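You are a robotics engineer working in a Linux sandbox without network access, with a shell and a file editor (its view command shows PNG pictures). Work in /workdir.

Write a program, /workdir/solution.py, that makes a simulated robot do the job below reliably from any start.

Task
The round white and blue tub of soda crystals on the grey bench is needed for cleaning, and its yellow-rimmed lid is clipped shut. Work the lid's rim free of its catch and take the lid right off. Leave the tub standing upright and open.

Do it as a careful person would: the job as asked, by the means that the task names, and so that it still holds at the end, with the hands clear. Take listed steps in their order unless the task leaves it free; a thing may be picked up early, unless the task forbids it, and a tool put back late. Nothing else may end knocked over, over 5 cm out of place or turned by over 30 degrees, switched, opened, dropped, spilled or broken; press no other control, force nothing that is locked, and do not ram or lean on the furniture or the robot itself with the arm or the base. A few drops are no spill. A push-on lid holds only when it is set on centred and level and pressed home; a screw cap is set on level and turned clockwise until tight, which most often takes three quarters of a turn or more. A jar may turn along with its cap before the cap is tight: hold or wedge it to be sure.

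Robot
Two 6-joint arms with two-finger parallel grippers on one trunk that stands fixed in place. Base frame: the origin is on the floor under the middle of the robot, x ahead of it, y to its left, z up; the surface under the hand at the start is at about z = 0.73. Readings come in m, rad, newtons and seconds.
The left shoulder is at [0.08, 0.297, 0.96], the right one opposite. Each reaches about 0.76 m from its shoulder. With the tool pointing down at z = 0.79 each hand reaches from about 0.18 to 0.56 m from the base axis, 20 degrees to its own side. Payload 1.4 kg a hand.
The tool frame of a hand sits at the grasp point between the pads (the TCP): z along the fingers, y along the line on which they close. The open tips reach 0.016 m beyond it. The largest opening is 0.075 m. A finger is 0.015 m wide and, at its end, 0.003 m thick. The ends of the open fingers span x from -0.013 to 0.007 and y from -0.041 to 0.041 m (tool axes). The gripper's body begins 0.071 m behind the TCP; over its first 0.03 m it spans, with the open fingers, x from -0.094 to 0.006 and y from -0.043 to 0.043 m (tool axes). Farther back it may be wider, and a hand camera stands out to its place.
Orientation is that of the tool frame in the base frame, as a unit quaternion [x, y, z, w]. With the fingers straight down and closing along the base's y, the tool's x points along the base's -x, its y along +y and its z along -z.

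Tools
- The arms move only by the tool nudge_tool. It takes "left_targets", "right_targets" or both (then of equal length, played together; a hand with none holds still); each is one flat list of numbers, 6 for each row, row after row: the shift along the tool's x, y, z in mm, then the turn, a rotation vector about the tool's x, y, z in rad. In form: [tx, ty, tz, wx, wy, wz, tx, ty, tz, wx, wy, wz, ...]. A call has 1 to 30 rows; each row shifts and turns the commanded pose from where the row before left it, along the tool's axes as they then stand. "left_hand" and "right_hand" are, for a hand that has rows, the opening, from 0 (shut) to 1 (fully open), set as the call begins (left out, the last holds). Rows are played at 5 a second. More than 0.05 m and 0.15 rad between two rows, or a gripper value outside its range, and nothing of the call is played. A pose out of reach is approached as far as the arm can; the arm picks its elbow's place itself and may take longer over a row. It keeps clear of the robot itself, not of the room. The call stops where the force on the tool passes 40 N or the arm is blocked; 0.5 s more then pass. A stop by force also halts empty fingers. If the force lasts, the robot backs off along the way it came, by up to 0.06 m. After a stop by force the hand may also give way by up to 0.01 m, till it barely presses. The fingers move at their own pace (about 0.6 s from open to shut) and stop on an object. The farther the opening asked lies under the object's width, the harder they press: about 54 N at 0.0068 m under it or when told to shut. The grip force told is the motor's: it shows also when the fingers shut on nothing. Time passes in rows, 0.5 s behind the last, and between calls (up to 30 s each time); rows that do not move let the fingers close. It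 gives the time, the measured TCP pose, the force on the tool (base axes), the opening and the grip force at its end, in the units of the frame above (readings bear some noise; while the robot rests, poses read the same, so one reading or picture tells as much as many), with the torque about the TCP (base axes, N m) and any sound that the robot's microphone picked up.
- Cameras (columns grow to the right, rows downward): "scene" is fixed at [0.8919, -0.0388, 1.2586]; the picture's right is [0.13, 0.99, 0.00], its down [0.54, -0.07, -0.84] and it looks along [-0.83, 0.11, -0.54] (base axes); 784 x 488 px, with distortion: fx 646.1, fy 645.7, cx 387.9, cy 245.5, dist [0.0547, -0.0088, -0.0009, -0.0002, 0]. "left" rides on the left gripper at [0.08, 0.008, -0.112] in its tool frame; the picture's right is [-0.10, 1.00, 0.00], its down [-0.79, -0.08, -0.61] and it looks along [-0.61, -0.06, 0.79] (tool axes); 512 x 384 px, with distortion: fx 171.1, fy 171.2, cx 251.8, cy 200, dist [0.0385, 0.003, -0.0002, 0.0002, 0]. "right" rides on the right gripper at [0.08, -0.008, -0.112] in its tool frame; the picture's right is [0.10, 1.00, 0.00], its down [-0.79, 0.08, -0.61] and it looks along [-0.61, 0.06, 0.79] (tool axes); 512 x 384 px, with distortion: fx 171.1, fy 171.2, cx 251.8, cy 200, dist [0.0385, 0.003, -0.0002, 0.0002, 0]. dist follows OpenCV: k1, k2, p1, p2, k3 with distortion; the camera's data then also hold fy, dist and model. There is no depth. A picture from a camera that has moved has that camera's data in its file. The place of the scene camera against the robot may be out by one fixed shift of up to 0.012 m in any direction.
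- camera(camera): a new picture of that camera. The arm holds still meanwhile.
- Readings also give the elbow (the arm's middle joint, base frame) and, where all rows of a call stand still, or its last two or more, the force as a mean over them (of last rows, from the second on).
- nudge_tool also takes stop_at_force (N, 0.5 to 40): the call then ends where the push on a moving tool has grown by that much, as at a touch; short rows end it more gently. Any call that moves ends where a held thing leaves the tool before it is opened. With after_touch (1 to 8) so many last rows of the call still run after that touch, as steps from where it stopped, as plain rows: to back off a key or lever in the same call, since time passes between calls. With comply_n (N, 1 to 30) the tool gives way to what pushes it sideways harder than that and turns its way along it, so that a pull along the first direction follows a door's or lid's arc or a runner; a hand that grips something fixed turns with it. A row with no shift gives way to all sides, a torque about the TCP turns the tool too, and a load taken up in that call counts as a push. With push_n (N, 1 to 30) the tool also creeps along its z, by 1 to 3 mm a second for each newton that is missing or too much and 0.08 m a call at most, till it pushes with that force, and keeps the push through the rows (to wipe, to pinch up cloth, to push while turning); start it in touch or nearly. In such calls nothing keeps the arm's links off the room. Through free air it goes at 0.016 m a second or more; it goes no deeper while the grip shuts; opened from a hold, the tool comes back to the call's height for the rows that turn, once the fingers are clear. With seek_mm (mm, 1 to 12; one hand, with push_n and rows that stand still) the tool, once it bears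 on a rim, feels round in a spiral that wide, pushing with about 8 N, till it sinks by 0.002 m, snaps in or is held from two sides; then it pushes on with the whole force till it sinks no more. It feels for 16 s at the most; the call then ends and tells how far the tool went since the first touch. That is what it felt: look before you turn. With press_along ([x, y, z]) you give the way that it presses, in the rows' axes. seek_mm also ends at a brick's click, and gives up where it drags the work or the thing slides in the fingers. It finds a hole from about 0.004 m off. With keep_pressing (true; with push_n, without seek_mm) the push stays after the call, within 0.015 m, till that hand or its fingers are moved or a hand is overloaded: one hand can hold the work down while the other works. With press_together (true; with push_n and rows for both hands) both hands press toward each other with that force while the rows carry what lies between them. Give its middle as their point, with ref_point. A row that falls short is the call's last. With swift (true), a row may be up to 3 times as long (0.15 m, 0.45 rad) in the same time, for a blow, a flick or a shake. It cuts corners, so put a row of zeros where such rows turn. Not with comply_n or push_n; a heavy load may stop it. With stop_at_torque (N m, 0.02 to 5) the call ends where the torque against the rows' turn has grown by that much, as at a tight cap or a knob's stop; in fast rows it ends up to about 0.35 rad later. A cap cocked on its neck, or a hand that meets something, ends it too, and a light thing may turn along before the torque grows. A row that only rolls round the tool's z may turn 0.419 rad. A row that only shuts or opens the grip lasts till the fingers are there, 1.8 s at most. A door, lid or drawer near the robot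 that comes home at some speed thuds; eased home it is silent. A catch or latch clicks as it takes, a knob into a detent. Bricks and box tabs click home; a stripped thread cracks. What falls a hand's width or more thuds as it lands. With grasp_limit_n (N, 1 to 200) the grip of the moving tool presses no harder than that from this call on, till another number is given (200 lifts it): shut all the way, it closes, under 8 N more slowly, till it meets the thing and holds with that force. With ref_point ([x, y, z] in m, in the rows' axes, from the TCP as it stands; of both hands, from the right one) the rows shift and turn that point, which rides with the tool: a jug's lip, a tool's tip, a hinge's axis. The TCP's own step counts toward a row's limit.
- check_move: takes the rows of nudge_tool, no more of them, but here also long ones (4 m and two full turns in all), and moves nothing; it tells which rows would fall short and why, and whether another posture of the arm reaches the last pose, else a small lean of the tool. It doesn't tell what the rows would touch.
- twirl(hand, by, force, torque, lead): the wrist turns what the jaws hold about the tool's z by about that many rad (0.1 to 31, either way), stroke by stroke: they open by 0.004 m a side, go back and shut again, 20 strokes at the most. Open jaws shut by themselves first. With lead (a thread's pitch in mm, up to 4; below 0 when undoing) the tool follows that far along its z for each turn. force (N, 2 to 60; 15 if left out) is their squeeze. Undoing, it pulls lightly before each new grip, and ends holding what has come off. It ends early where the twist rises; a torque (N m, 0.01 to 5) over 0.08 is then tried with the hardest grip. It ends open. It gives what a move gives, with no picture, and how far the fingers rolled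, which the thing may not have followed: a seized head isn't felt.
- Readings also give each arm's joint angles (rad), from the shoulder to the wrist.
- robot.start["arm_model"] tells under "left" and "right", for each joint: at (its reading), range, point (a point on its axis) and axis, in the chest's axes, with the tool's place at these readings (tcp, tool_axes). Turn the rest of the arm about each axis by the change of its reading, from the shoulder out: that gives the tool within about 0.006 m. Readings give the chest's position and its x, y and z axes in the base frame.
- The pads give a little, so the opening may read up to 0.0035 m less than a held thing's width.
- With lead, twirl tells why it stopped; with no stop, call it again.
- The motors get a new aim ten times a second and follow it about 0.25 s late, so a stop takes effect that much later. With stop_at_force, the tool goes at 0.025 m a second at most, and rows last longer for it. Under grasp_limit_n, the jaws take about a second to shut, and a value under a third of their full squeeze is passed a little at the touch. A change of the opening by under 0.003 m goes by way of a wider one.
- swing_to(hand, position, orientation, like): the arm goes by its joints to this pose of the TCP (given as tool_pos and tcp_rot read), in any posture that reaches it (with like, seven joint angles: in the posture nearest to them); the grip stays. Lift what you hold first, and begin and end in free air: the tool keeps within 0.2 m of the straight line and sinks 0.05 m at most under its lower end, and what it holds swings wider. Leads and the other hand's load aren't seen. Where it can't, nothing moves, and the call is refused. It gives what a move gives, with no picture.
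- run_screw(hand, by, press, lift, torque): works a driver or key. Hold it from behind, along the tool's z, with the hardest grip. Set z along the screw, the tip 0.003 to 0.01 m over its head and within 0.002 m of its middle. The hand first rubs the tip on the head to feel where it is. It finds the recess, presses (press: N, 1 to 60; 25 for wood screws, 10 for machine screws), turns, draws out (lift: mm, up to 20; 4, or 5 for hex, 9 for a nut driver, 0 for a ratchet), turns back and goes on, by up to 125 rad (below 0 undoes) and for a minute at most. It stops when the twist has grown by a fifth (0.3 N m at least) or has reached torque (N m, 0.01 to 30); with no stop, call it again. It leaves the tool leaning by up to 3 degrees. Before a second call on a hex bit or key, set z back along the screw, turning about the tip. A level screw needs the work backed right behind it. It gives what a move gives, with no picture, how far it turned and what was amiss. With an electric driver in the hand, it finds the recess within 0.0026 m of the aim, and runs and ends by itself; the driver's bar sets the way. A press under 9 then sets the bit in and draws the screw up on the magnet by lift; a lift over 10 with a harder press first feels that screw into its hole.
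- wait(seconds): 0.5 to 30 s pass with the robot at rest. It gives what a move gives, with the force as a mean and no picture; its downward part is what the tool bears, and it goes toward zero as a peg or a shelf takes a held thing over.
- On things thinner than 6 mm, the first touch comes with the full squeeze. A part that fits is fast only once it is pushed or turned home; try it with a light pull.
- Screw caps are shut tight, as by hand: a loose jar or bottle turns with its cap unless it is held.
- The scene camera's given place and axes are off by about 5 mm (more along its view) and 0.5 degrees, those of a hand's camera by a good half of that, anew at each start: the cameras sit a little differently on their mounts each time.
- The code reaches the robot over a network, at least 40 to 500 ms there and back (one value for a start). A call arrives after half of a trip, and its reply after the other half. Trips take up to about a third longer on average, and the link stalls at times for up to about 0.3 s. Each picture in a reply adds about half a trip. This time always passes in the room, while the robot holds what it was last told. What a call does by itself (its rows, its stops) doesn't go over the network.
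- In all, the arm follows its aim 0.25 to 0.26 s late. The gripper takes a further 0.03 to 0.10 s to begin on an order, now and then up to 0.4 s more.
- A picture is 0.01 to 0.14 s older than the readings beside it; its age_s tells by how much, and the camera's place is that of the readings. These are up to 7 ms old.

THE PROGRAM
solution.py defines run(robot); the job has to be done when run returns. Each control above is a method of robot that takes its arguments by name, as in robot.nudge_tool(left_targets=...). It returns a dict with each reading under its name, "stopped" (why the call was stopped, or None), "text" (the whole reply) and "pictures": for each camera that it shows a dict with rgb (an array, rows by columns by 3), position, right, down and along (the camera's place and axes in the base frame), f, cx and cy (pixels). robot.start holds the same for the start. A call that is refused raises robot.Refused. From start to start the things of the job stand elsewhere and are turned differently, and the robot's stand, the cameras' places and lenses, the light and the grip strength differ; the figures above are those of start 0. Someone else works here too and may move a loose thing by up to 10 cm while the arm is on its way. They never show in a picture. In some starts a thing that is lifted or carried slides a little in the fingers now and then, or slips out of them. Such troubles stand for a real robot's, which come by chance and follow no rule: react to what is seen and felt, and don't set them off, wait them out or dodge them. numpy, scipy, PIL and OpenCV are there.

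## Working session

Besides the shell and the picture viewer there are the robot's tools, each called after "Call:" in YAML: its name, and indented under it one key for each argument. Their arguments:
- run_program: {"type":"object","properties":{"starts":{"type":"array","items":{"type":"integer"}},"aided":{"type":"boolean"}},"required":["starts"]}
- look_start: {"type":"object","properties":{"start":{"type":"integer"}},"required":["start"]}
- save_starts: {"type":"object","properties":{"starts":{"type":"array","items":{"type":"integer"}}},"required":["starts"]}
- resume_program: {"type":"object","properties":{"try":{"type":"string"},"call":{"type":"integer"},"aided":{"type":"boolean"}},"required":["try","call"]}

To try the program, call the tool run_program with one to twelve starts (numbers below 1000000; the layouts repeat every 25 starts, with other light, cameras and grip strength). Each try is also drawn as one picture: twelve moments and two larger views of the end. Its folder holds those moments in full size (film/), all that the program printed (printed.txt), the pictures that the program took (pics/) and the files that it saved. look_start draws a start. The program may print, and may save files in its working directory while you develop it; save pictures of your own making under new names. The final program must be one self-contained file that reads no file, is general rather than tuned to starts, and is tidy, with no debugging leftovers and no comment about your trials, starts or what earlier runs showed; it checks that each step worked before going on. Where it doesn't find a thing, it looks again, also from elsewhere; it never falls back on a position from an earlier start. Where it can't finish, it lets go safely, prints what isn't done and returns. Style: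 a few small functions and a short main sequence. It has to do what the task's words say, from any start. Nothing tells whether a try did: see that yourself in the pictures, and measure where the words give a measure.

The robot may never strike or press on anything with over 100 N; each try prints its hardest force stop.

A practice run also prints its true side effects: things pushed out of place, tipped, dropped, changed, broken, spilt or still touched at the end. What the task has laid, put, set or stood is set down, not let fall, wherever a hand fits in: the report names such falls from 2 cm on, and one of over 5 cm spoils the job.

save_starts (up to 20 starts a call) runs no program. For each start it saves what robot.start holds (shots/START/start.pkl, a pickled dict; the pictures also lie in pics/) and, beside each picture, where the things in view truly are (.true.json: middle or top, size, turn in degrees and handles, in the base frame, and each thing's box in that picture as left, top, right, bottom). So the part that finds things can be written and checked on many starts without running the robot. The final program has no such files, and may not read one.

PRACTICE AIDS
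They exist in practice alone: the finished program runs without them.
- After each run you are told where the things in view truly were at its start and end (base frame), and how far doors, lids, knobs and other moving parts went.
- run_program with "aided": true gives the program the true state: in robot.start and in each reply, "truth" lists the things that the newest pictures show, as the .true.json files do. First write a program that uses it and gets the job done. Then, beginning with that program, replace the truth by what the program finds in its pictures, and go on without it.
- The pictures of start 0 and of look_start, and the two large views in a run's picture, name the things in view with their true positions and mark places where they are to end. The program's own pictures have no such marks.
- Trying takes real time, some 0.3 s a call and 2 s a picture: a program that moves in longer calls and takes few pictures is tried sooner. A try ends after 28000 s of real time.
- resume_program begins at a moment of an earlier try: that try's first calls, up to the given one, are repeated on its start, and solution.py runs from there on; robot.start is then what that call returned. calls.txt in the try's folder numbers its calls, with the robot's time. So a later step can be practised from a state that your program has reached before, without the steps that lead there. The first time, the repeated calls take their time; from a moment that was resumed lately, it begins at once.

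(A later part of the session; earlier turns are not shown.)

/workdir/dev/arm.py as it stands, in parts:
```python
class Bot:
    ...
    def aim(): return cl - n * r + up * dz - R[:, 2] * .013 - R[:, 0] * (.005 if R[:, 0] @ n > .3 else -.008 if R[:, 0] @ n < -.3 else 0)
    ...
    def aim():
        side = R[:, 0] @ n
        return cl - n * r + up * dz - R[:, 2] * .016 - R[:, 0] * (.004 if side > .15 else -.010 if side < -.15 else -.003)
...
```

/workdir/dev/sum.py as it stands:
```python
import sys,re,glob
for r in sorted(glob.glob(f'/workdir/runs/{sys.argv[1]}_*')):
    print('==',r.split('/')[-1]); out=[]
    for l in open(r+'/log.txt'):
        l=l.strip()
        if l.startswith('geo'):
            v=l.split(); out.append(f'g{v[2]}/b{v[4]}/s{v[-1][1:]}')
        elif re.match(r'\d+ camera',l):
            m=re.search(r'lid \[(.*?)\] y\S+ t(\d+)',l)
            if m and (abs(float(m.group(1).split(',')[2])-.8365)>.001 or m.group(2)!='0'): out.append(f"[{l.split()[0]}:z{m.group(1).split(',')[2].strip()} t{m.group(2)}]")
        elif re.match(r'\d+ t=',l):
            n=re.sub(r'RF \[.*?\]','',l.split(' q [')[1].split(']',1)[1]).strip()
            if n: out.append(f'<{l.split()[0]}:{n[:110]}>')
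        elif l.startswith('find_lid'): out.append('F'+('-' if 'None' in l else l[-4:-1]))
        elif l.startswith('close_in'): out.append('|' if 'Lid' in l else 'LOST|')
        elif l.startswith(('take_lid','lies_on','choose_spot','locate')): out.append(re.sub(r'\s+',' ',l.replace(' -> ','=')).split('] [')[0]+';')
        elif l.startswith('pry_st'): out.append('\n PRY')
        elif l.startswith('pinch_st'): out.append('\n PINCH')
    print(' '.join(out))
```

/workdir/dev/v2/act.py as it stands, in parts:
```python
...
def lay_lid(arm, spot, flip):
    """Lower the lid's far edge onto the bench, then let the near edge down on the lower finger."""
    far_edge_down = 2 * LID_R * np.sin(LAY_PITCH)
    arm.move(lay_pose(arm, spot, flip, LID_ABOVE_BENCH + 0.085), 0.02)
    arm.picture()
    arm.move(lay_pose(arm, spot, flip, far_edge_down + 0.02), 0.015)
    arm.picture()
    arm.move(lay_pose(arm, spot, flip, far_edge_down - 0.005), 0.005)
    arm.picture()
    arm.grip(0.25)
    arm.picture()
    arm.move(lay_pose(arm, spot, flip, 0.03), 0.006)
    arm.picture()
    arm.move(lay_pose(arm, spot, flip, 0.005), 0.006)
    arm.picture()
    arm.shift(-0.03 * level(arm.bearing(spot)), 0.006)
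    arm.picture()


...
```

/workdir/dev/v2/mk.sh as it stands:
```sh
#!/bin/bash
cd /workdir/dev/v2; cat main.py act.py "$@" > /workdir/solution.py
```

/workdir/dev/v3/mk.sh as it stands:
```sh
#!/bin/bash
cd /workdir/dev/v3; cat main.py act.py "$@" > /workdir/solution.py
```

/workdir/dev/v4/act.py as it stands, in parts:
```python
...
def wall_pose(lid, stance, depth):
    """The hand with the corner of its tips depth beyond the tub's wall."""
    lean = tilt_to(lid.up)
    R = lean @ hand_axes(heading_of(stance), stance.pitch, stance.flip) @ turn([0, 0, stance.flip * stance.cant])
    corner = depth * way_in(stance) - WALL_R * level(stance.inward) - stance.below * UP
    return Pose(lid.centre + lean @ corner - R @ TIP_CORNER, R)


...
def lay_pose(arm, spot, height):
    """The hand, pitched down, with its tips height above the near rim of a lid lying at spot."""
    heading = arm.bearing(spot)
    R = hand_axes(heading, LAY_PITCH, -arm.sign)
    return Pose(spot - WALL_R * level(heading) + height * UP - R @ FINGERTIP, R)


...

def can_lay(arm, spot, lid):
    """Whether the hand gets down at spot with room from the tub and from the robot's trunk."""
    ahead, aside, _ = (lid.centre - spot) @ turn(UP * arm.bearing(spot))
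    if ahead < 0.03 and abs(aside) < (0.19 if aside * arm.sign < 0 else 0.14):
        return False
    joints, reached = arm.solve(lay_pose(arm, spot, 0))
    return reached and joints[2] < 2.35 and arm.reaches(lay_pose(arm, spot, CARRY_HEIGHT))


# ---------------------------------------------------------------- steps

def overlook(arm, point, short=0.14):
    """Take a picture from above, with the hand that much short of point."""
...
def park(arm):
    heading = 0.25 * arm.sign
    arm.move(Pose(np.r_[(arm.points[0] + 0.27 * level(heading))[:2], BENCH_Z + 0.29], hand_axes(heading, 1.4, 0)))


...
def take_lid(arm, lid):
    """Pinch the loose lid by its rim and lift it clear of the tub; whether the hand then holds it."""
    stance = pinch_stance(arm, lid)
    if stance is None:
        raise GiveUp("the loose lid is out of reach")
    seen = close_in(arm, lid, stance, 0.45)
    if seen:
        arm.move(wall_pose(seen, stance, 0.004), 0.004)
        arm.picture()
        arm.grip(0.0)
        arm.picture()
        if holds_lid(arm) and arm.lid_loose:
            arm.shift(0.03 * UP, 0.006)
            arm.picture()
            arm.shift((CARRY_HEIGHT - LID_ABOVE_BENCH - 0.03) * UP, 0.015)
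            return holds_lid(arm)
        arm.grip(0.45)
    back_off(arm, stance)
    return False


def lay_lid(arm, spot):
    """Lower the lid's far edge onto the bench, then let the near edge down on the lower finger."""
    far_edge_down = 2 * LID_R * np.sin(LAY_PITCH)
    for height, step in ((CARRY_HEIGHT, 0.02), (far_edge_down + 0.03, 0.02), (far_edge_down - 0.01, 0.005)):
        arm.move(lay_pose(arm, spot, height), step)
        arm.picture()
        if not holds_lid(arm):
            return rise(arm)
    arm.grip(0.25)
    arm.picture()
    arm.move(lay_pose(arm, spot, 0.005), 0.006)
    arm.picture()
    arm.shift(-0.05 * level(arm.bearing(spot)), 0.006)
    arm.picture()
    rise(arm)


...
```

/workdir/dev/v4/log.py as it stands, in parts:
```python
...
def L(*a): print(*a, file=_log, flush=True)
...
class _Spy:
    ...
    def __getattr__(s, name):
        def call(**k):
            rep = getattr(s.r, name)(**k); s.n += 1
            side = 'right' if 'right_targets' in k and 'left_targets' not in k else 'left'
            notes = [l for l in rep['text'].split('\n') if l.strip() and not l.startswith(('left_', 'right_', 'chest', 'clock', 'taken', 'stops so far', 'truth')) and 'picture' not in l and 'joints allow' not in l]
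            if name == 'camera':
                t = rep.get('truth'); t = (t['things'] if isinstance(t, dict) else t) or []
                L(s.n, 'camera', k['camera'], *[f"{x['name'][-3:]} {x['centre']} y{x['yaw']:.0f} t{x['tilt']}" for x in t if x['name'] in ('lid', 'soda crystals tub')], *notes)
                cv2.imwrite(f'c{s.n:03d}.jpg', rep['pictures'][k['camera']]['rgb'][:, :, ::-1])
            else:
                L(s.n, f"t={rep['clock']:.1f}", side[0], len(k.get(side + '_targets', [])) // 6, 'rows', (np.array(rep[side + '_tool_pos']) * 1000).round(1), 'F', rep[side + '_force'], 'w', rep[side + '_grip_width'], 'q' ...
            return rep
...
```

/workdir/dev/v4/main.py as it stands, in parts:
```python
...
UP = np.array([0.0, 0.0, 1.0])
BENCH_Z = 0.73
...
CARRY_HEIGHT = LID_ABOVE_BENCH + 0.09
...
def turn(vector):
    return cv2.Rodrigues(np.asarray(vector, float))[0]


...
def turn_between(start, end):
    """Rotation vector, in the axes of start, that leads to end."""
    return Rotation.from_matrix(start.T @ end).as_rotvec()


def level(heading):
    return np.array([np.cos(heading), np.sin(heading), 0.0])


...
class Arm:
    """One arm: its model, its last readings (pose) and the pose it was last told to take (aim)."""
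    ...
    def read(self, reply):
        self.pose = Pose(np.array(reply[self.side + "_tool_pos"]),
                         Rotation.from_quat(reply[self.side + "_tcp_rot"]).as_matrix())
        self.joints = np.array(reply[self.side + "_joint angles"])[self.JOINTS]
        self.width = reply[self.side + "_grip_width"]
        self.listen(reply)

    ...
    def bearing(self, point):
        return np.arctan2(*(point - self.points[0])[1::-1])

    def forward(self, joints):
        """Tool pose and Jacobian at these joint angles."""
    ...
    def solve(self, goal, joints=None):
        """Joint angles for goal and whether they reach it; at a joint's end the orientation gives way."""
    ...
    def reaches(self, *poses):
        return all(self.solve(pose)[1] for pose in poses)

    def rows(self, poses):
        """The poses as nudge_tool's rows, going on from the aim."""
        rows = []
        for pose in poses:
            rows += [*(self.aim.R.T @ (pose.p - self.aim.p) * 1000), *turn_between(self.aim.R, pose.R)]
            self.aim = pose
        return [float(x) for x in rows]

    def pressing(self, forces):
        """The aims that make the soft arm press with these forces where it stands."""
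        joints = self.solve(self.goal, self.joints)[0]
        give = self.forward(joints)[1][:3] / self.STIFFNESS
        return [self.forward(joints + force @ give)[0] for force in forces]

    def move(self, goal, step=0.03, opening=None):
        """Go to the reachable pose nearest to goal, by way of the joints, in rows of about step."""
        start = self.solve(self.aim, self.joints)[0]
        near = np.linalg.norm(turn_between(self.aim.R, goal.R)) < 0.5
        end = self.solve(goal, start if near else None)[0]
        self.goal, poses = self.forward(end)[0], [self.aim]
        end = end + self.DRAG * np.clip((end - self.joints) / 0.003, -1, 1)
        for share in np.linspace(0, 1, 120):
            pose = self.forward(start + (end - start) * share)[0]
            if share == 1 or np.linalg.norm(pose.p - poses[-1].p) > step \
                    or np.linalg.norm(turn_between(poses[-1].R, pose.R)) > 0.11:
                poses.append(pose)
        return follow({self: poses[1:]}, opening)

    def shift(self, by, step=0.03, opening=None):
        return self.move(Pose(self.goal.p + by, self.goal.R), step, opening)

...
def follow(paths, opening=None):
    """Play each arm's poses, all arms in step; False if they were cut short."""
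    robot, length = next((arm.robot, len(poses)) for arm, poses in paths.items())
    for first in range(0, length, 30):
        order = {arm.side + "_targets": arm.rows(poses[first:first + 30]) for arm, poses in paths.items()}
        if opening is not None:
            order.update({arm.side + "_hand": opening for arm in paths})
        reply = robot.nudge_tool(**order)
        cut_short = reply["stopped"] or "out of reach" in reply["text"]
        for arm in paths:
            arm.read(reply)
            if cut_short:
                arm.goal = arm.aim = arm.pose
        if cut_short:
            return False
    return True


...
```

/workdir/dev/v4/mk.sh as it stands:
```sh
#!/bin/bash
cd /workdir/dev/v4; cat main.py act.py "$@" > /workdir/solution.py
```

Call:
run_program:
  starts: [3,12,22,24]
  aided: true

```text
start 3: the program ran to its end; ended at 85 s after 56 calls; force stops 0; side effects: none; picture: runs/029_start3/film.png
truly, at the start (base frame, m): soda crystals tub middle [0.578, -0.129, 0.784], turned 122.0 degrees; light switch middle [0.335, -0.412, 0.782], turned to 60.0 degrees (shut 0.0, open 60.0); lid middle [0.578, -0.129, 0.836], turned 122.0 degrees; main switch middle [0.385, -0.467, 0.795], turned to 90.0 degrees (shut 0.0, open 90.0); vice switch middle [0.285, -0.462, 0.782], turned to 0.0 degrees (shut 0.0, open 60.0); aluminium blank middle [0.514, -0.377, 0.771], turned -135.0 degrees; aluminium blank middle [0.575, -0.316, 0.771], turned -135.0 degrees; program switch middle [0.232, -0.515, 0.782], turned to 0.0 degrees (shut 0.0, open 60.0); blank rack middle [0.562, -0.364, 0.741], turned -135.0 degrees; aluminium blank middle [0.61, -0.352, 0.771], turned -135.0 degrees
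truly, at the end (base frame, m): soda crystals tub middle [0.577, -0.132, 0.784], turned 120.0 degrees; light switch middle [0.335, -0.412, 0.782], turned to 60.0 degrees (shut 0.0, open 60.0); main switch middle [0.385, -0.467, 0.795], turned to 90.0 degrees (shut 0.0, open 90.0); vice switch middle [0.285, -0.462, 0.782], turned to 0.0 degrees (shut 0.0, open 60.0); lid middle [0.495, 0.023, 0.735], turned 159.0 degrees; program switch middle [0.232, -0.515, 0.782], turned to 0.0 degrees (shut 0.0, open 60.0); aluminium blank middle [0.514, -0.377, 0.771], turned -135.0 degrees; table button middle [0.182, -0.567, 0.775], slid to -0.0 (shut 0.0, open 0.004); aluminium blank middle [0.575, -0.316, 0.771], turned -135.0 degrees; blank rack middle [0.562, -0.364, 0.741], turned -135.0 degrees; aluminium blank middle [0.61, -0.352, 0.771], turned -135.0 degrees
truly, parts that move: light switch turns from 0 (shut) to 60 (open) degrees: 60 at the start, 60 to 60 on the way, 60 at the end; main switch turns from 0 (shut) to 90 (open) degrees: 90 at the start, 90 to 90 on the way, 90 at the end; vice switch turns from 0 (shut) to 60 (open) degrees: 0 at the start, 0 to 0 on the way, 0 at the end; program switch turns from 0 (shut) to 60 (open) degrees: 0 at the start, 0 to 0 on the way, 0 at the end; table button slides from 0 (shut) to 4 (open) mm: -0 at the start, -0 to -0 on the way, -0 at the end; reset button slides from 0 (shut) to 4 (open) mm: -0 at the start, -0 to -0 on the way, -0 at the end; stop button slides from 0 (shut) to 4 (open) mm: -0 at the start, -0 to -0 on the way, -0 at the end; emergency stop slides from 0 (shut) to 8 (open) mm: 0 at the start, 0 to 0 on the way, 0 at the end
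The tub is open and its lid lies on the bench.

start 12: the program ran to its end; ended at 95 s after 54 calls; force stops 0; side effects: none; picture: runs/029_start12/film.png
truly, at the start (base frame, m): soda crystals tub middle [0.702, 0.1, 0.784], turned -65.0 degrees; aluminium blank middle [0.529, -0.333, 0.771], turned -135.0 degrees; aluminium blank middle [0.589, -0.273, 0.771], turned -135.0 degrees; lid middle [0.702, 0.1, 0.836], turned -65.0 degrees; light switch middle [0.476, -0.412, 0.782], turned to 60.0 degrees (shut 0.0, open 60.0); blank rack middle [0.577, -0.321, 0.741], turned -135.0 degrees; aluminium blank middle [0.625, -0.309, 0.771], turned -135.0 degrees; vice switch middle [0.427, -0.462, 0.782], turned to 0.0 degrees (shut 0.0, open 60.0)
truly, at the end (base frame, m): soda crystals tub middle [0.706, 0.095, 0.784], turned -68.0 degrees; lid middle [0.605, -0.039, 0.735], turned -51.0 degrees; vice switch middle [0.427, -0.462, 0.782], turned to 0.0 degrees (shut 0.0, open 60.0); program switch middle [0.374, -0.515, 0.782], turned to 0.0 degrees (shut 0.0, open 60.0); light switch middle [0.476, -0.412, 0.782], turned to 60.0 degrees (shut 0.0, open 60.0); table button middle [0.324, -0.567, 0.775], slid to -0.0 (shut 0.0, open 0.004); main switch middle [0.526, -0.467, 0.795], turned to 90.0 degrees (shut 0.0, open 90.0); aluminium blank middle [0.529, -0.333, 0.771], turned -135.0 degrees; reset button middle [0.292, -0.598, 0.775], slid to -0.0 (shut 0.0, open 0.004); stop button middle [0.26, -0.63, 0.775], slid to -0.0 (shut 0.0, open 0.004); aluminium blank middle [0.589, -0.273, 0.771], turned -135.0 degrees; milled heart middle [0.746, -0.153, 0.743], turned -138.0 degrees; blank rack middle [0.577, -0.321, 0.741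], turned -135.0 degrees; parts tray middle [0.747, -0.151, 0.739], turned -134.0 degrees; start button middle [0.228, -0.662, 0.775], slid to -0.0 (shut 0.0, open 0.004); milled heart middle [0.793, -0.106, 0.743], turned -131.0 degrees
truly, parts that move: light switch turns from 0 (shut) to 60 (open) degrees: 60 at the start, 60 to 60 on the way, 60 at the end; vice switch turns from 0 (shut) to 60 (open) degrees: 0 at the start, 0 to 0 on the way, 0 at the end; main switch turns from 0 (shut) to 90 (open) degrees: 90 at the start, 90 to 90 on the way, 90 at the end; program switch turns from 0 (shut) to 60 (open) degrees: 0 at the start, 0 to 0 on the way, 0 at the end; table button slides from 0 (shut) to 4 (open) mm: -0 at the start, -0 to -0 on the way, -0 at the end; reset button slides from 0 (shut) to 4 (open) mm: -0 at the start, -0 to -0 on the way, -0 at the end; stop button slides from 0 (shut) to 4 (open) mm: -0 at the start, -0 to -0 on the way, -0 at the end; start button slides from 0 (shut) to 4 (open) mm: -0 at the start, -0 to -0 on the way, -0 at the end
The tub is open and its lid lies on the bench.

start 22: the program ran to its end; ended at 87 s after 54 calls; force stops 0; side effects: none; picture: runs/029_start22/film.png
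truly, at the start (base frame, m): soda crystals tub middle [0.404, 0.008, 0.784], turned -58.0 degrees; lid middle [0.404, 0.008, 0.836], turned -58.0 degrees; aluminium blank middle [0.574, -0.168, 0.771], turned -90.0 degrees; aluminium blank middle [0.574, -0.253, 0.771], turned -90.0 degrees; light switch middle [0.478, -0.405, 0.782], turned to 60.0 degrees (shut 0.0, open 60.0); aluminium blank middle [0.624, -0.168, 0.771], turned -90.0 degrees; milled heart middle [0.6, 0.094, 0.743], turned -86.0 degrees; blank rack middle [0.599, -0.21, 0.741], turned -90.0 degrees; chip brush middle [0.579, 0.3, 0.738], turned -86.0 degrees; main switch middle [0.552, -0.408, 0.795], turned to 90.0 degrees (shut 0.0, open 90.0); milled heart middle [0.6, 0.028, 0.743], turned -93.0 degrees; parts tray middle [0.599, 0.03, 0.739], turned -89.0 degrees; vice switch middle [0.478, -0.475, 0.782], turned to 0.0 degrees (shut 0.0, open 60.0)
truly, at the end (base frame, m): soda crystals tub middle [0.407, 0.008, 0.784], turned -60.0 degrees; lid middle [0.336, -0.147, 0.735], turned -38.0 degrees; light switch middle [0.478, -0.405, 0.782], turned to 60.0 degrees (shut 0.0, open 60.0); vice switch middle [0.478, -0.475, 0.782], turned to 0.0 degrees (shut 0.0, open 60.0); program switch middle [0.478, -0.55, 0.782], turned to 0.0 degrees (shut 0.0, open 60.0); aluminium blank middle [0.574, -0.168, 0.771], turned -90.0 degrees; aluminium blank middle [0.574, -0.253, 0.771], turned -90.0 degrees; table button middle [0.479, -0.622, 0.775], slid to -0.0 (shut 0.0, open 0.004); milled heart middle [0.6, 0.028, 0.743], turned -93.0 degrees; aluminium blank middle [0.624, -0.168, 0.771], turned -90.0 degrees; parts tray middle [0.599, 0.03, 0.739], turned -89.0 degrees; reset button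 middle [0.479, -0.667, 0.775], slid to -0.0 (shut 0.0, open 0.004); blank rack middle [0.599, -0.21, 0.741], turned -90.0 degrees; milled heart middle [0.6, 0.094, 0.743], turned -86.0 degrees
truly, parts that move: light switch turns from 0 (shut) to 60 (open) degrees: 60 at the start, 60 to 60 on the way, 60 at the end; main switch turns from 0 (shut) to 90 (open) degrees: 90 at the start, 90 to 90 on the way, 90 at the end; vice switch turns from 0 (shut) to 60 (open) degrees: 0 at the start, 0 to 0 on the way, 0 at the end; program switch turns from 0 (shut) to 60 (open) degrees: 0 at the start, 0 to 0 on the way, 0 at the end; table button slides from 0 (shut) to 4 (open) mm: -0 at the start, -0 to -0 on the way, -0 at the end; reset button slides from 0 (shut) to 4 (open) mm: -0 at the start, -0 to -0 on the way, -0 at the end
The tub is open and its lid lies on the bench.

start 24: the program ran to its end; ended at 76 s after 54 calls; force stops 0; side effects: none; picture: runs/029_start24/film.png
truly, at the start (base frame, m): soda crystals tub middle [0.658, -0.146, 0.784], turned -144.0 degrees; light switch middle [0.441, -0.448, 0.782], turned to 60.0 degrees (shut 0.0, open 60.0); vice switch middle [0.391, -0.497, 0.782], turned to 0.0 degrees (shut 0.0, open 60.0); main switch middle [0.491, -0.502, 0.795], turned to 90.0 degrees (shut 0.0, open 90.0); program switch middle [0.338, -0.55, 0.782], turned to 0.0 degrees (shut 0.0, open 60.0); lid middle [0.658, -0.146, 0.836], turned -144.0 degrees; aluminium blank middle [0.629, -0.42, 0.771], turned -135.0 degrees; table button middle [0.288, -0.602, 0.775], slid to -0.0 (shut 0.0, open 0.004); aluminium blank middle [0.689, -0.36, 0.771], turned -135.0 degrees; blank rack middle [0.677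, -0.408, 0.741], turned -135.0 degrees; aluminium blank middle [0.724, -0.396, 0.771], turned -135.0 degrees
truly, at the end (base frame, m): soda crystals tub middle [0.662, -0.15, 0.784], turned -145.0 degrees; lid middle [0.614, 0.014, 0.735], turned -116.0 degrees; light switch middle [0.441, -0.448, 0.782], turned to 60.0 degrees (shut 0.0, open 60.0); vice switch middle [0.391, -0.497, 0.782], turned to 0.0 degrees (shut 0.0, open 60.0); program switch middle [0.338, -0.55, 0.782], turned to 0.0 degrees (shut 0.0, open 60.0); main switch middle [0.491, -0.502, 0.795], turned to 90.0 degrees (shut 0.0, open 90.0); table button middle [0.288, -0.602, 0.775], slid to -0.0 (shut 0.0, open 0.004); reset button middle [0.256, -0.634, 0.775], slid to -0.0 (shut 0.0, open 0.004); stop button middle [0.224, -0.666, 0.775], slid to -0.0 (shut 0.0, open 0.004); aluminium blank middle [0.629, -0.42, 0.771], turned -135.0 degrees; start button middle [0.193, -0.697, 0.775], slid to -0.0 (shut 0.0, open 0.004); emergency stop middle [0.246, -0.744, 0.807], slid to 0.0 (shut 0.0, open 0.008); aluminium blank middle [0.689, -0.36, 0.771], turned -135.0 degrees
truly, parts that move: light switch turns from 0 (shut) to 60 (open) degrees: 60 at the start, 60 to 60 on the way, 60 at the end; vice switch turns from 0 (shut) to 60 (open) degrees: 0 at the start, 0 to 0 on the way, 0 at the end; main switch turns from 0 (shut) to 90 (open) degrees: 90 at the start, 90 to 90 on the way, 90 at the end; program switch turns from 0 (shut) to 60 (open) degrees: 0 at the start, 0 to 0 on the way, 0 at the end; table button slides from 0 (shut) to 4 (open) mm: -0 at the start, -0 to -0 on the way, -0 at the end; reset button slides from 0 (shut) to 4 (open) mm: -0 at the start, -0 to -0 on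 the way, -0 at the end; stop button slides from 0 (shut) to 4 (open) mm: -0 at the start, -0 to -0 on the way, -0 at the end; start button slides from 0 (shut) to 4 (open) mm: -0 at the start, -0 to -0 on the way, -0 at the end
The tub is open and its lid lies on the bench.
```

```bash
cd /workdir && python3 dev/sum.py 029
```

```text
== 029_start12
F.66 locate=Lid([702.8 112. 836.1; 
 PRY F.86 g34.7/b19.0/s.95 g11.8/b20.8/s.84 | F.53 g36.7/b7.1/s.98 g8.0/b12.4/s.97 | <18:heard: pop> choose_spot=[597.6 -37.6 730. ]; 
 PINCH F.50 g35.5/b-2.2/s.96 g8.4/b-1.5/s.96 | g2.5/b-0.5/s.92 [36:z0.841 t5] g4.5/b0.1/s.89 [38:z0.871 t5] take_lid=True; [41:z0.886 t32] [43:z0.786 t32] [45:z0.763 t30] [47:z0.761 t28] [49:z0.735 t0] [51:z0.735 t0] [54:z0.735 t0] F.94 lies_on_bench=True;
== 029_start22
F.77 locate=Lid([411.8 2.5 833.5; 
 PRY F.80 g33.7/b22.1/s.84 g9.5/b23.2/s.80 | F.64 g28.7/b12.9/s.86 g6.9/b13.6/s.88 | <18:heard: pop> choose_spot=[ 340.3 -156.9 730. ]; 
 PINCH F.71 g22.5/b-4.1/s.77 g19.7/b-1.7/s.96 | g-1.9/b-1.3/s.76 [36:z0.838 t1] g-4.6/b0.5/s.66 [38:z0.868 t1] take_lid=True; [41:z0.895 t34] [43:z0.792 t34] <44:left hand out of reach, approached as far as the arm can: row 5 (row 5: the arm would meet the robot's body; s> [45:z0.772 t34] [47:z0.767 t35] <48:left hand out of reach, approached as far as the arm can: row 1 (row 1: the arm would meet the robot's body; s> [49:z0.767 t35] <50:left hand out of reach, approached as far as the arm can: row 1 (row 1: the arm would meet the robot's body; s> [51:z0.767 t35] [54:z0.735 t0] F.97 lies_on_bench=True;
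== 029_start24
F.78 locate=Lid([ 667.4 -133.8 842.9; 
 PRY F.76 g28.1/b21.0/s.71 g9.1/b21.3/s.59 | F.69 g32.3/b12.0/s.97 g8.3/b11.9/s.98 | <18:heard: pop> choose_spot=[620.4 10.8 730. ]; 
 PINCH F.76 g34.7/b-0.1/s.97 g9.6/b0.7/s.97 | g1.0/b-0.1/s.97 [36:z0.842 t5] g1.8/b0.5/s.76 [38:z0.867 t5] take_lid=True; [41:z0.9 t30] [43:z0.8 t31] [45:z0.764 t30] [47:z0.762 t28] [49:z0.737 t2] [51:z0.735 t0] [54:z0.735 t0] F.97 lies_on_bench=True;
== 029_start3
F- F.91 locate=Lid([ 564.9 -122.1 838.7; 
 PRY F.75 g30.4/b19.4/s.84 g8.2/b17.9/s.65 | F.77 g32.5/b10.8/s.99 g8.9/b11.9/s.99 | <20:heard: pop> choose_spot=[501.9 16.5 730. ]; 
 PINCH F.73 g33.1/b1.5/s.97 g10.3/b-1.1/s.98 | g-0.2/b-1.9/s.96 [38:z0.838 t0] g0.7/b0.8/s.84 [40:z0.864 t0] g0.2/b0.8/s.90 take_lid=True; [43:z0.899 t36] [45:z0.794 t37] [47:z0.767 t34] [49:z0.763 t30] [51:z0.737 t3] [53:z0.735 t0] [56:z0.735 t0] F.99 lies_on_bench=True;
```

```bash
cd /workdir/dev/v4 && python3 - <<'EOF'
s=open('main.py').read()
old=s[s.index("    def rows(self, poses):"):s.index("    def pressing(")]
s=s.replace(old,'''    def rows(self, poses):
        """The poses as nudge_tool's rows, going on from the aim."""
        return [float(x) for before, pose in zip([self.aim] + poses, poses)
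                for x in (*(before.R.T @ (pose.p - before.p) * 1000), *turn_between(before.R, pose.R))]

''')
old=s[s.index("    def move(self"):s.index("    def shift(")]
s=s.replace(old,'''    def path(self, goal, step):
        """The reachable pose nearest to goal, and aims about step apart that lead there by way of the joints."""
        start = self.solve(self.aim, self.joints)[0]
        near = np.linalg.norm(turn_between(self.aim.R, goal.R)) < 0.5
        end = self.solve(goal, start if near else None)[0]
        last, poses = end + self.DRAG * np.clip((end - self.joints) / 0.003, -1, 1), [self.aim]
        for share in np.linspace(0, 1, 120):
            pose = self.forward(start + (last - start) * share)[0]
            if share == 1 or np.linalg.norm(pose.p - poses[-1].p) > step \\
                    or np.linalg.norm(turn_between(poses[-1].R, pose.R)) > 0.11:
                poses.append(pose)
        return self.forward(end)[0], poses[1:]

    def move(self, goal, step=0.03, opening=None):
        self.goal, poses = self.path(goal, step)
        return follow({self: poses}, opening)

    def check(self, goal):
        poses = self.path(goal, 0.04)[1][::-2][::-1]
        return self.robot.check_move(**{self.side + "_targets": self.rows(poses)})

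''')
s=s.replace('''        for arm in paths:
            arm.read(reply)
            if cut_short:''','''        for arm, poses in paths.items():
            arm.read(reply)
            arm.aim = poses[:first + 30][-1]
            if cut_short:''')
open('main.py','w').write(s)
EOF
cat > x3.py <<'EOF'


def run(robot):
    arm, helper = Arm(robot, "left"), Arm(robot, "right"); park(helper)
    overlook(arm, np.array([.5,0,.73]), .24); seen=set()
    for x in (.46,.43,.40,.37,.34,.31):
        row=''
        for y in np.arange(.3,-.31,-.05):
            P=lay_pose(arm,np.array([x,y,BENCH_Z]),0); q,ok=arm.solve(P)
            r=arm.check(P); t=r['text']; k='B' if 'body' in t else 'S' if 'short by' in t else '.'
            if k not in seen: seen.add(k); print({a:b for a,b in r.items()})
            row+=f' {k}{q[2]:.2f}' if ok else '   -  '
        print(x,row)
EOF
./mk.sh x3.py
```

```text
(no output)
```

Call:
run_program:
  starts: [22]
  aided: true

```text
start 22: the program ran to its end; ended at 31 s after 81 calls; force stops 0; side effects: none; picture: runs/030_start22/film.png
truly, at the start (base frame, m): soda crystals tub middle [0.404, 0.008, 0.784], turned -58.0 degrees; lid middle [0.404, 0.008, 0.836], turned -58.0 degrees; aluminium blank middle [0.574, -0.168, 0.771], turned -90.0 degrees; aluminium blank middle [0.574, -0.253, 0.771], turned -90.0 degrees; light switch middle [0.478, -0.405, 0.782], turned to 60.0 degrees (shut 0.0, open 60.0); aluminium blank middle [0.624, -0.168, 0.771], turned -90.0 degrees; milled heart middle [0.6, 0.094, 0.743], turned -86.0 degrees; blank rack middle [0.599, -0.21, 0.741], turned -90.0 degrees; chip brush middle [0.579, 0.3, 0.738], turned -86.0 degrees; main switch middle [0.552, -0.408, 0.795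], turned to 90.0 degrees (shut 0.0, open 90.0); milled heart middle [0.6, 0.028, 0.743], turned -93.0 degrees; parts tray middle [0.599, 0.03, 0.739], turned -89.0 degrees; vice switch middle [0.478, -0.475, 0.782], turned to 0.0 degrees (shut 0.0, open 60.0)
truly, at the end (base frame, m): soda crystals tub middle [0.404, 0.008, 0.784], turned -58.0 degrees; lid middle [0.404, 0.008, 0.836], turned -58.0 degrees; light switch middle [0.478, -0.405, 0.782], turned to 60.0 degrees (shut 0.0, open 60.0); vice switch middle [0.478, -0.475, 0.782], turned to 0.0 degrees (shut 0.0, open 60.0); main switch middle [0.552, -0.408, 0.795], turned to 90.0 degrees (shut 0.0, open 90.0); program switch middle [0.478, -0.55, 0.782], turned to 0.0 degrees (shut 0.0, open 60.0); aluminium blank middle [0.574, -0.253, 0.771], turned -90.0 degrees; table button middle [0.479, -0.622, 0.775], slid to -0.0 (shut 0.0, open 0.004); milled heart middle [0.6, 0.094, 0.743], turned -86.0 degrees; milled heart middle [0.6, 0.028, 0.743], turned -93.0 degrees; aluminium blank middle [0.574, -0.168, 0.771], turned -90.0 degrees; parts tray middle [0.599, 0.03, 0.739], turned -89.0 degrees; chip brush middle [0.579, 0.3, 0.738], turned -86.0 degrees; reset button middle [0.479, -0.667, 0.775], slid to -0.0 (shut 0.0, open 0.004); blank rack middle [0.599, -0.21, 0.741], turned -90.0 degrees; aluminium blank middle [0.624, -0.168, 0.771], turned -90.0 degrees
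truly, parts that move: light switch turns from 0 (shut) to 60 (open) degrees: 60 at the start, 60 to 60 on the way, 60 at the end; main switch turns from 0 (shut) to 90 (open) degrees: 90 at the start, 90 to 90 on the way, 90 at the end; vice switch turns from 0 (shut) to 60 (open) degrees: 0 at the start, 0 to 0 on the way, 0 at the end; program switch turns from 0 (shut) to 60 (open) degrees: 0 at the start, 0 to 0 on the way, 0 at the end; table button slides from 0 (shut) to 4 (open) mm: -0 at the start, -0 to -0 on the way, -0 at the end; reset button slides from 0 (shut) to 4 (open) mm: -0 at the start, -0 to -0 on the way, -0 at the end
 0.0, -0.98], 'pivot': [0.481, -0.475, 0.768], 'now': 0.0, 'shut_open': [0.0, 60.0]}, {'name': 'main switch', 'centre': [0.552, -0.408, 0.795], 'handles': [[0.551, -0.408, 0.801]], 'moves': 'turns', 'axis': [0.18, 0.0, -0.98], 'pivot': [0.554, -0.408, 0.781], 'now': 90.0, 'shut_open': [0.0, 90.0]}, {'name': 'program switch', 'centre': [0.478, -0.55, 0.782], 'handles': [[0.477, -0.55, 0.788]], 'moves': 'turns', 'axis': [0.18, 0.0, -0.98], 'pivot': [0.481, -0.55, 0.768], 'now': 0.0, 'shut_open': [0.0, 60.0]}, {'name': 'aluminium blank', 'centre': [0.574, -0.253, 0.771], 'size': [0.052, 0.02, 0.072], 'yaw': -90.0, 'tilt': 0, 'foot_top_z': [0.735, 0.807]}, {'name': 'table button', 'centre': [0.479, -0.622, 0.775], 'handles': [[0.478, -0.622, 0.78]], 'moves': 'slides', 'axis': [0.18, 0.0, -0.98], 'now': -0.0, 'shut_open': [0.0, 0.004]}, {'name': 'milled heart', 'centre': [0.6, 0.094, 0.743], 'size': [0.052, 0.02, 0.068], 'yaw': -86.0, 'tilt': 92, 'foot_top_z': [0.732, 0.755]}, {'name': 'milled heart', 'centre': [0.6, 0.028, 0.743], 'size': [0.052, 0.02, 0.068], 'yaw': -93.0, 'tilt': 92, 'foot_top_z': [0.732, 0.755]}, {'name': 'aluminium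 blank', 'centre': [0.574, -0.168, 0.771], 'size': [0.052, 0.02, 0.072], 'yaw': -90.0, 'tilt': 0, 'foot_top_z': [0.735, 0.807]}, {'name': 'parts tray', 'centre': [0.599, 0.03, 0.739], 'size': [0.2, 0.11, 0.018], 'yaw': -89.0, 'tilt': 0, 'foot_top_z': [0.73, 0.748]}, {'name': 'chip brush', 'centre': [0.579, 0.3, 0.738], 'size': [0.22, 0.051, 0.017], 'yaw': -86.0, 'tilt': 0, 'foot_top_z': [0.73, 0.747], 'handles': [[0.575, 0.364, 0.738]]}, {'name': 'reset button', 'centre': [0.479, -0.667, 0.775], 'handles': [[0.478, -0.667, 0.78]], 'moves': 'slides', 'axis': [0.18, 0.0, -0.98], 'now': -0.0, 'shut_open': [0.0, 0.004]}, {'name': 'blank rack', 'centre': [0.599, -0.21, 0.741], 'size': [0.182, 0.112, 0.022], 'yaw': -90.0, 'tilt': 0, 'foot_top_z': [0.73, 0.752]}, {'name': 'aluminium blank', 'centre': [0.624, -0.168, 0.771], 'size': [0.052, 0.02, 0.072], 'yaw': -90.0, 'tilt': 0, 'foot_top_z': [0.735, 0.807]}], 'pictures': {}}
0.43    -     -     -     -   .2.74 .2.65 .2.54 .2.40 .2.25 .2.08 .1.89 .1.67 .1.41
0.4    -     -     -     -     -   .2.74 .2.62 .2.49 .2.34 .2.17 .1.98 .1.76 .1.51
0.37    -     -     -     -     -     -   B2.70 .2.57 .2.42 .2.25 .2.06 .1.85 .1.60
0.34    -     -     -     -     -     -   B2.77 B2.64 B2.49 B2.32 B2.13 .1.92 .1.68
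0.31    -     -     -     -     -     -     -   B2.71 B2.55 B2.38 B2.19 B1.98 B1.75
```

```bash
cd /workdir && cut -c1-520 runs/030_start22/printed.txt | sed "s/'truth'.*//"
```

```text
{'stopped': None, 'text': 'every row is in reach', 'every row is in reach': '', 
0.46    -     -   .2.77 .2.72 .2.65 .2.55 .2.44 .2.31 .2.16 .1.99 .1.80 .1.57 .1.29
{'stopped': None, 'text': "left hand would fall short: row 10 (row 10: the arm would meet the robot's body; short by 0.008 m and 0.052 rad; no clear posture reaches the last pose from here; it does with the tool turned by [-0.175, 0.0, -0.192] rad about the base axes)", 'left hand would fall short': "row 10 (row 10: the arm would meet the robot's body; short by 0.008 m and 0.052 rad; no clear posture reaches the last pose from here; it does with the tool turned by [-0.175, 0.0, -0.192] rad about the base axes)", 't
0.43    -     -     -     -   .2.74 .2.65 .2.54 .2.40 .2.25 .2.08 .1.89 .1.67 .1.41
0.4    -     -     -     -     -   .2.74 .2.62 .2.49 .2.34 .2.17 .1.98 .1.76 .1.51
0.37    -     -     -     -     -     -   B2.70 .2.57 .2.42 .2.25 .2.06 .1.85 .1.60
0.34    -     -     -     -     -     -   B2.77 B2.64 B2.49 B2.32 B2.13 .1.92 .1.68
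0.31    -     -     -     -     -     -     -   B2.71 B2.55 B2.38 B2.19 B1.98 B1.75
```

```bash
cd /workdir/dev/v4 && python3 - <<'EOF'
s=open('main.py').read()
old=s[s.index("    def check(self"):s.index("    def shift(")]
s=s.replace(old,'''    def may_move(self, goal):
        """Whether the arm gets to goal without meeting the robot's own body."""
        poses = self.path(goal, 0.04)[1][::-2][::-1]
        return "fall short" not in self.robot.check_move(**{self.side + "_targets": self.rows(poses)})["text"]

''')
open('main.py','w').write(s)
s=open('act.py').read()
old=s[s.index("def can_lay("):s.index("# ---------------------------------------------------------------- steps")]
s=s.replace(old,'''def can_lay(arm, spot, lid):
    """Whether the hand gets down at spot, and back from it, clear of the tub and of the robot."""
    ahead, aside, _ = (lid.centre - spot) @ turn(UP * arm.bearing(spot))
    drawn_back = lay_pose(arm, spot - 0.035 * level(arm.bearing(spot)), 0)
    return ((ahead > 0.06 or abs(aside) > 0.165) and arm.reaches(lay_pose(arm, spot, CARRY_HEIGHT), drawn_back)
            and arm.may_move(drawn_back))


''')
s=s.replace("arm.shift(-0.05 * level(arm.bearing(spot)), 0.006)","arm.shift(-0.03 * level(arm.bearing(spot)), 0.006)").replace("wall_pose(seen, stance, 0.004), 0.004)","wall_pose(seen, stance, 0.006), 0.004)")
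open('act.py','w').write(s)
s=open('log.py').read()
s=s.replace("            if name == 'camera':","            if name == 'check_move': L(s.n, 'check', rep['text'][:60])\n            elif name == 'camera':")
open('log.py','w').write(s)
EOF
./mk.sh log.py
```

```text
(no output)
```

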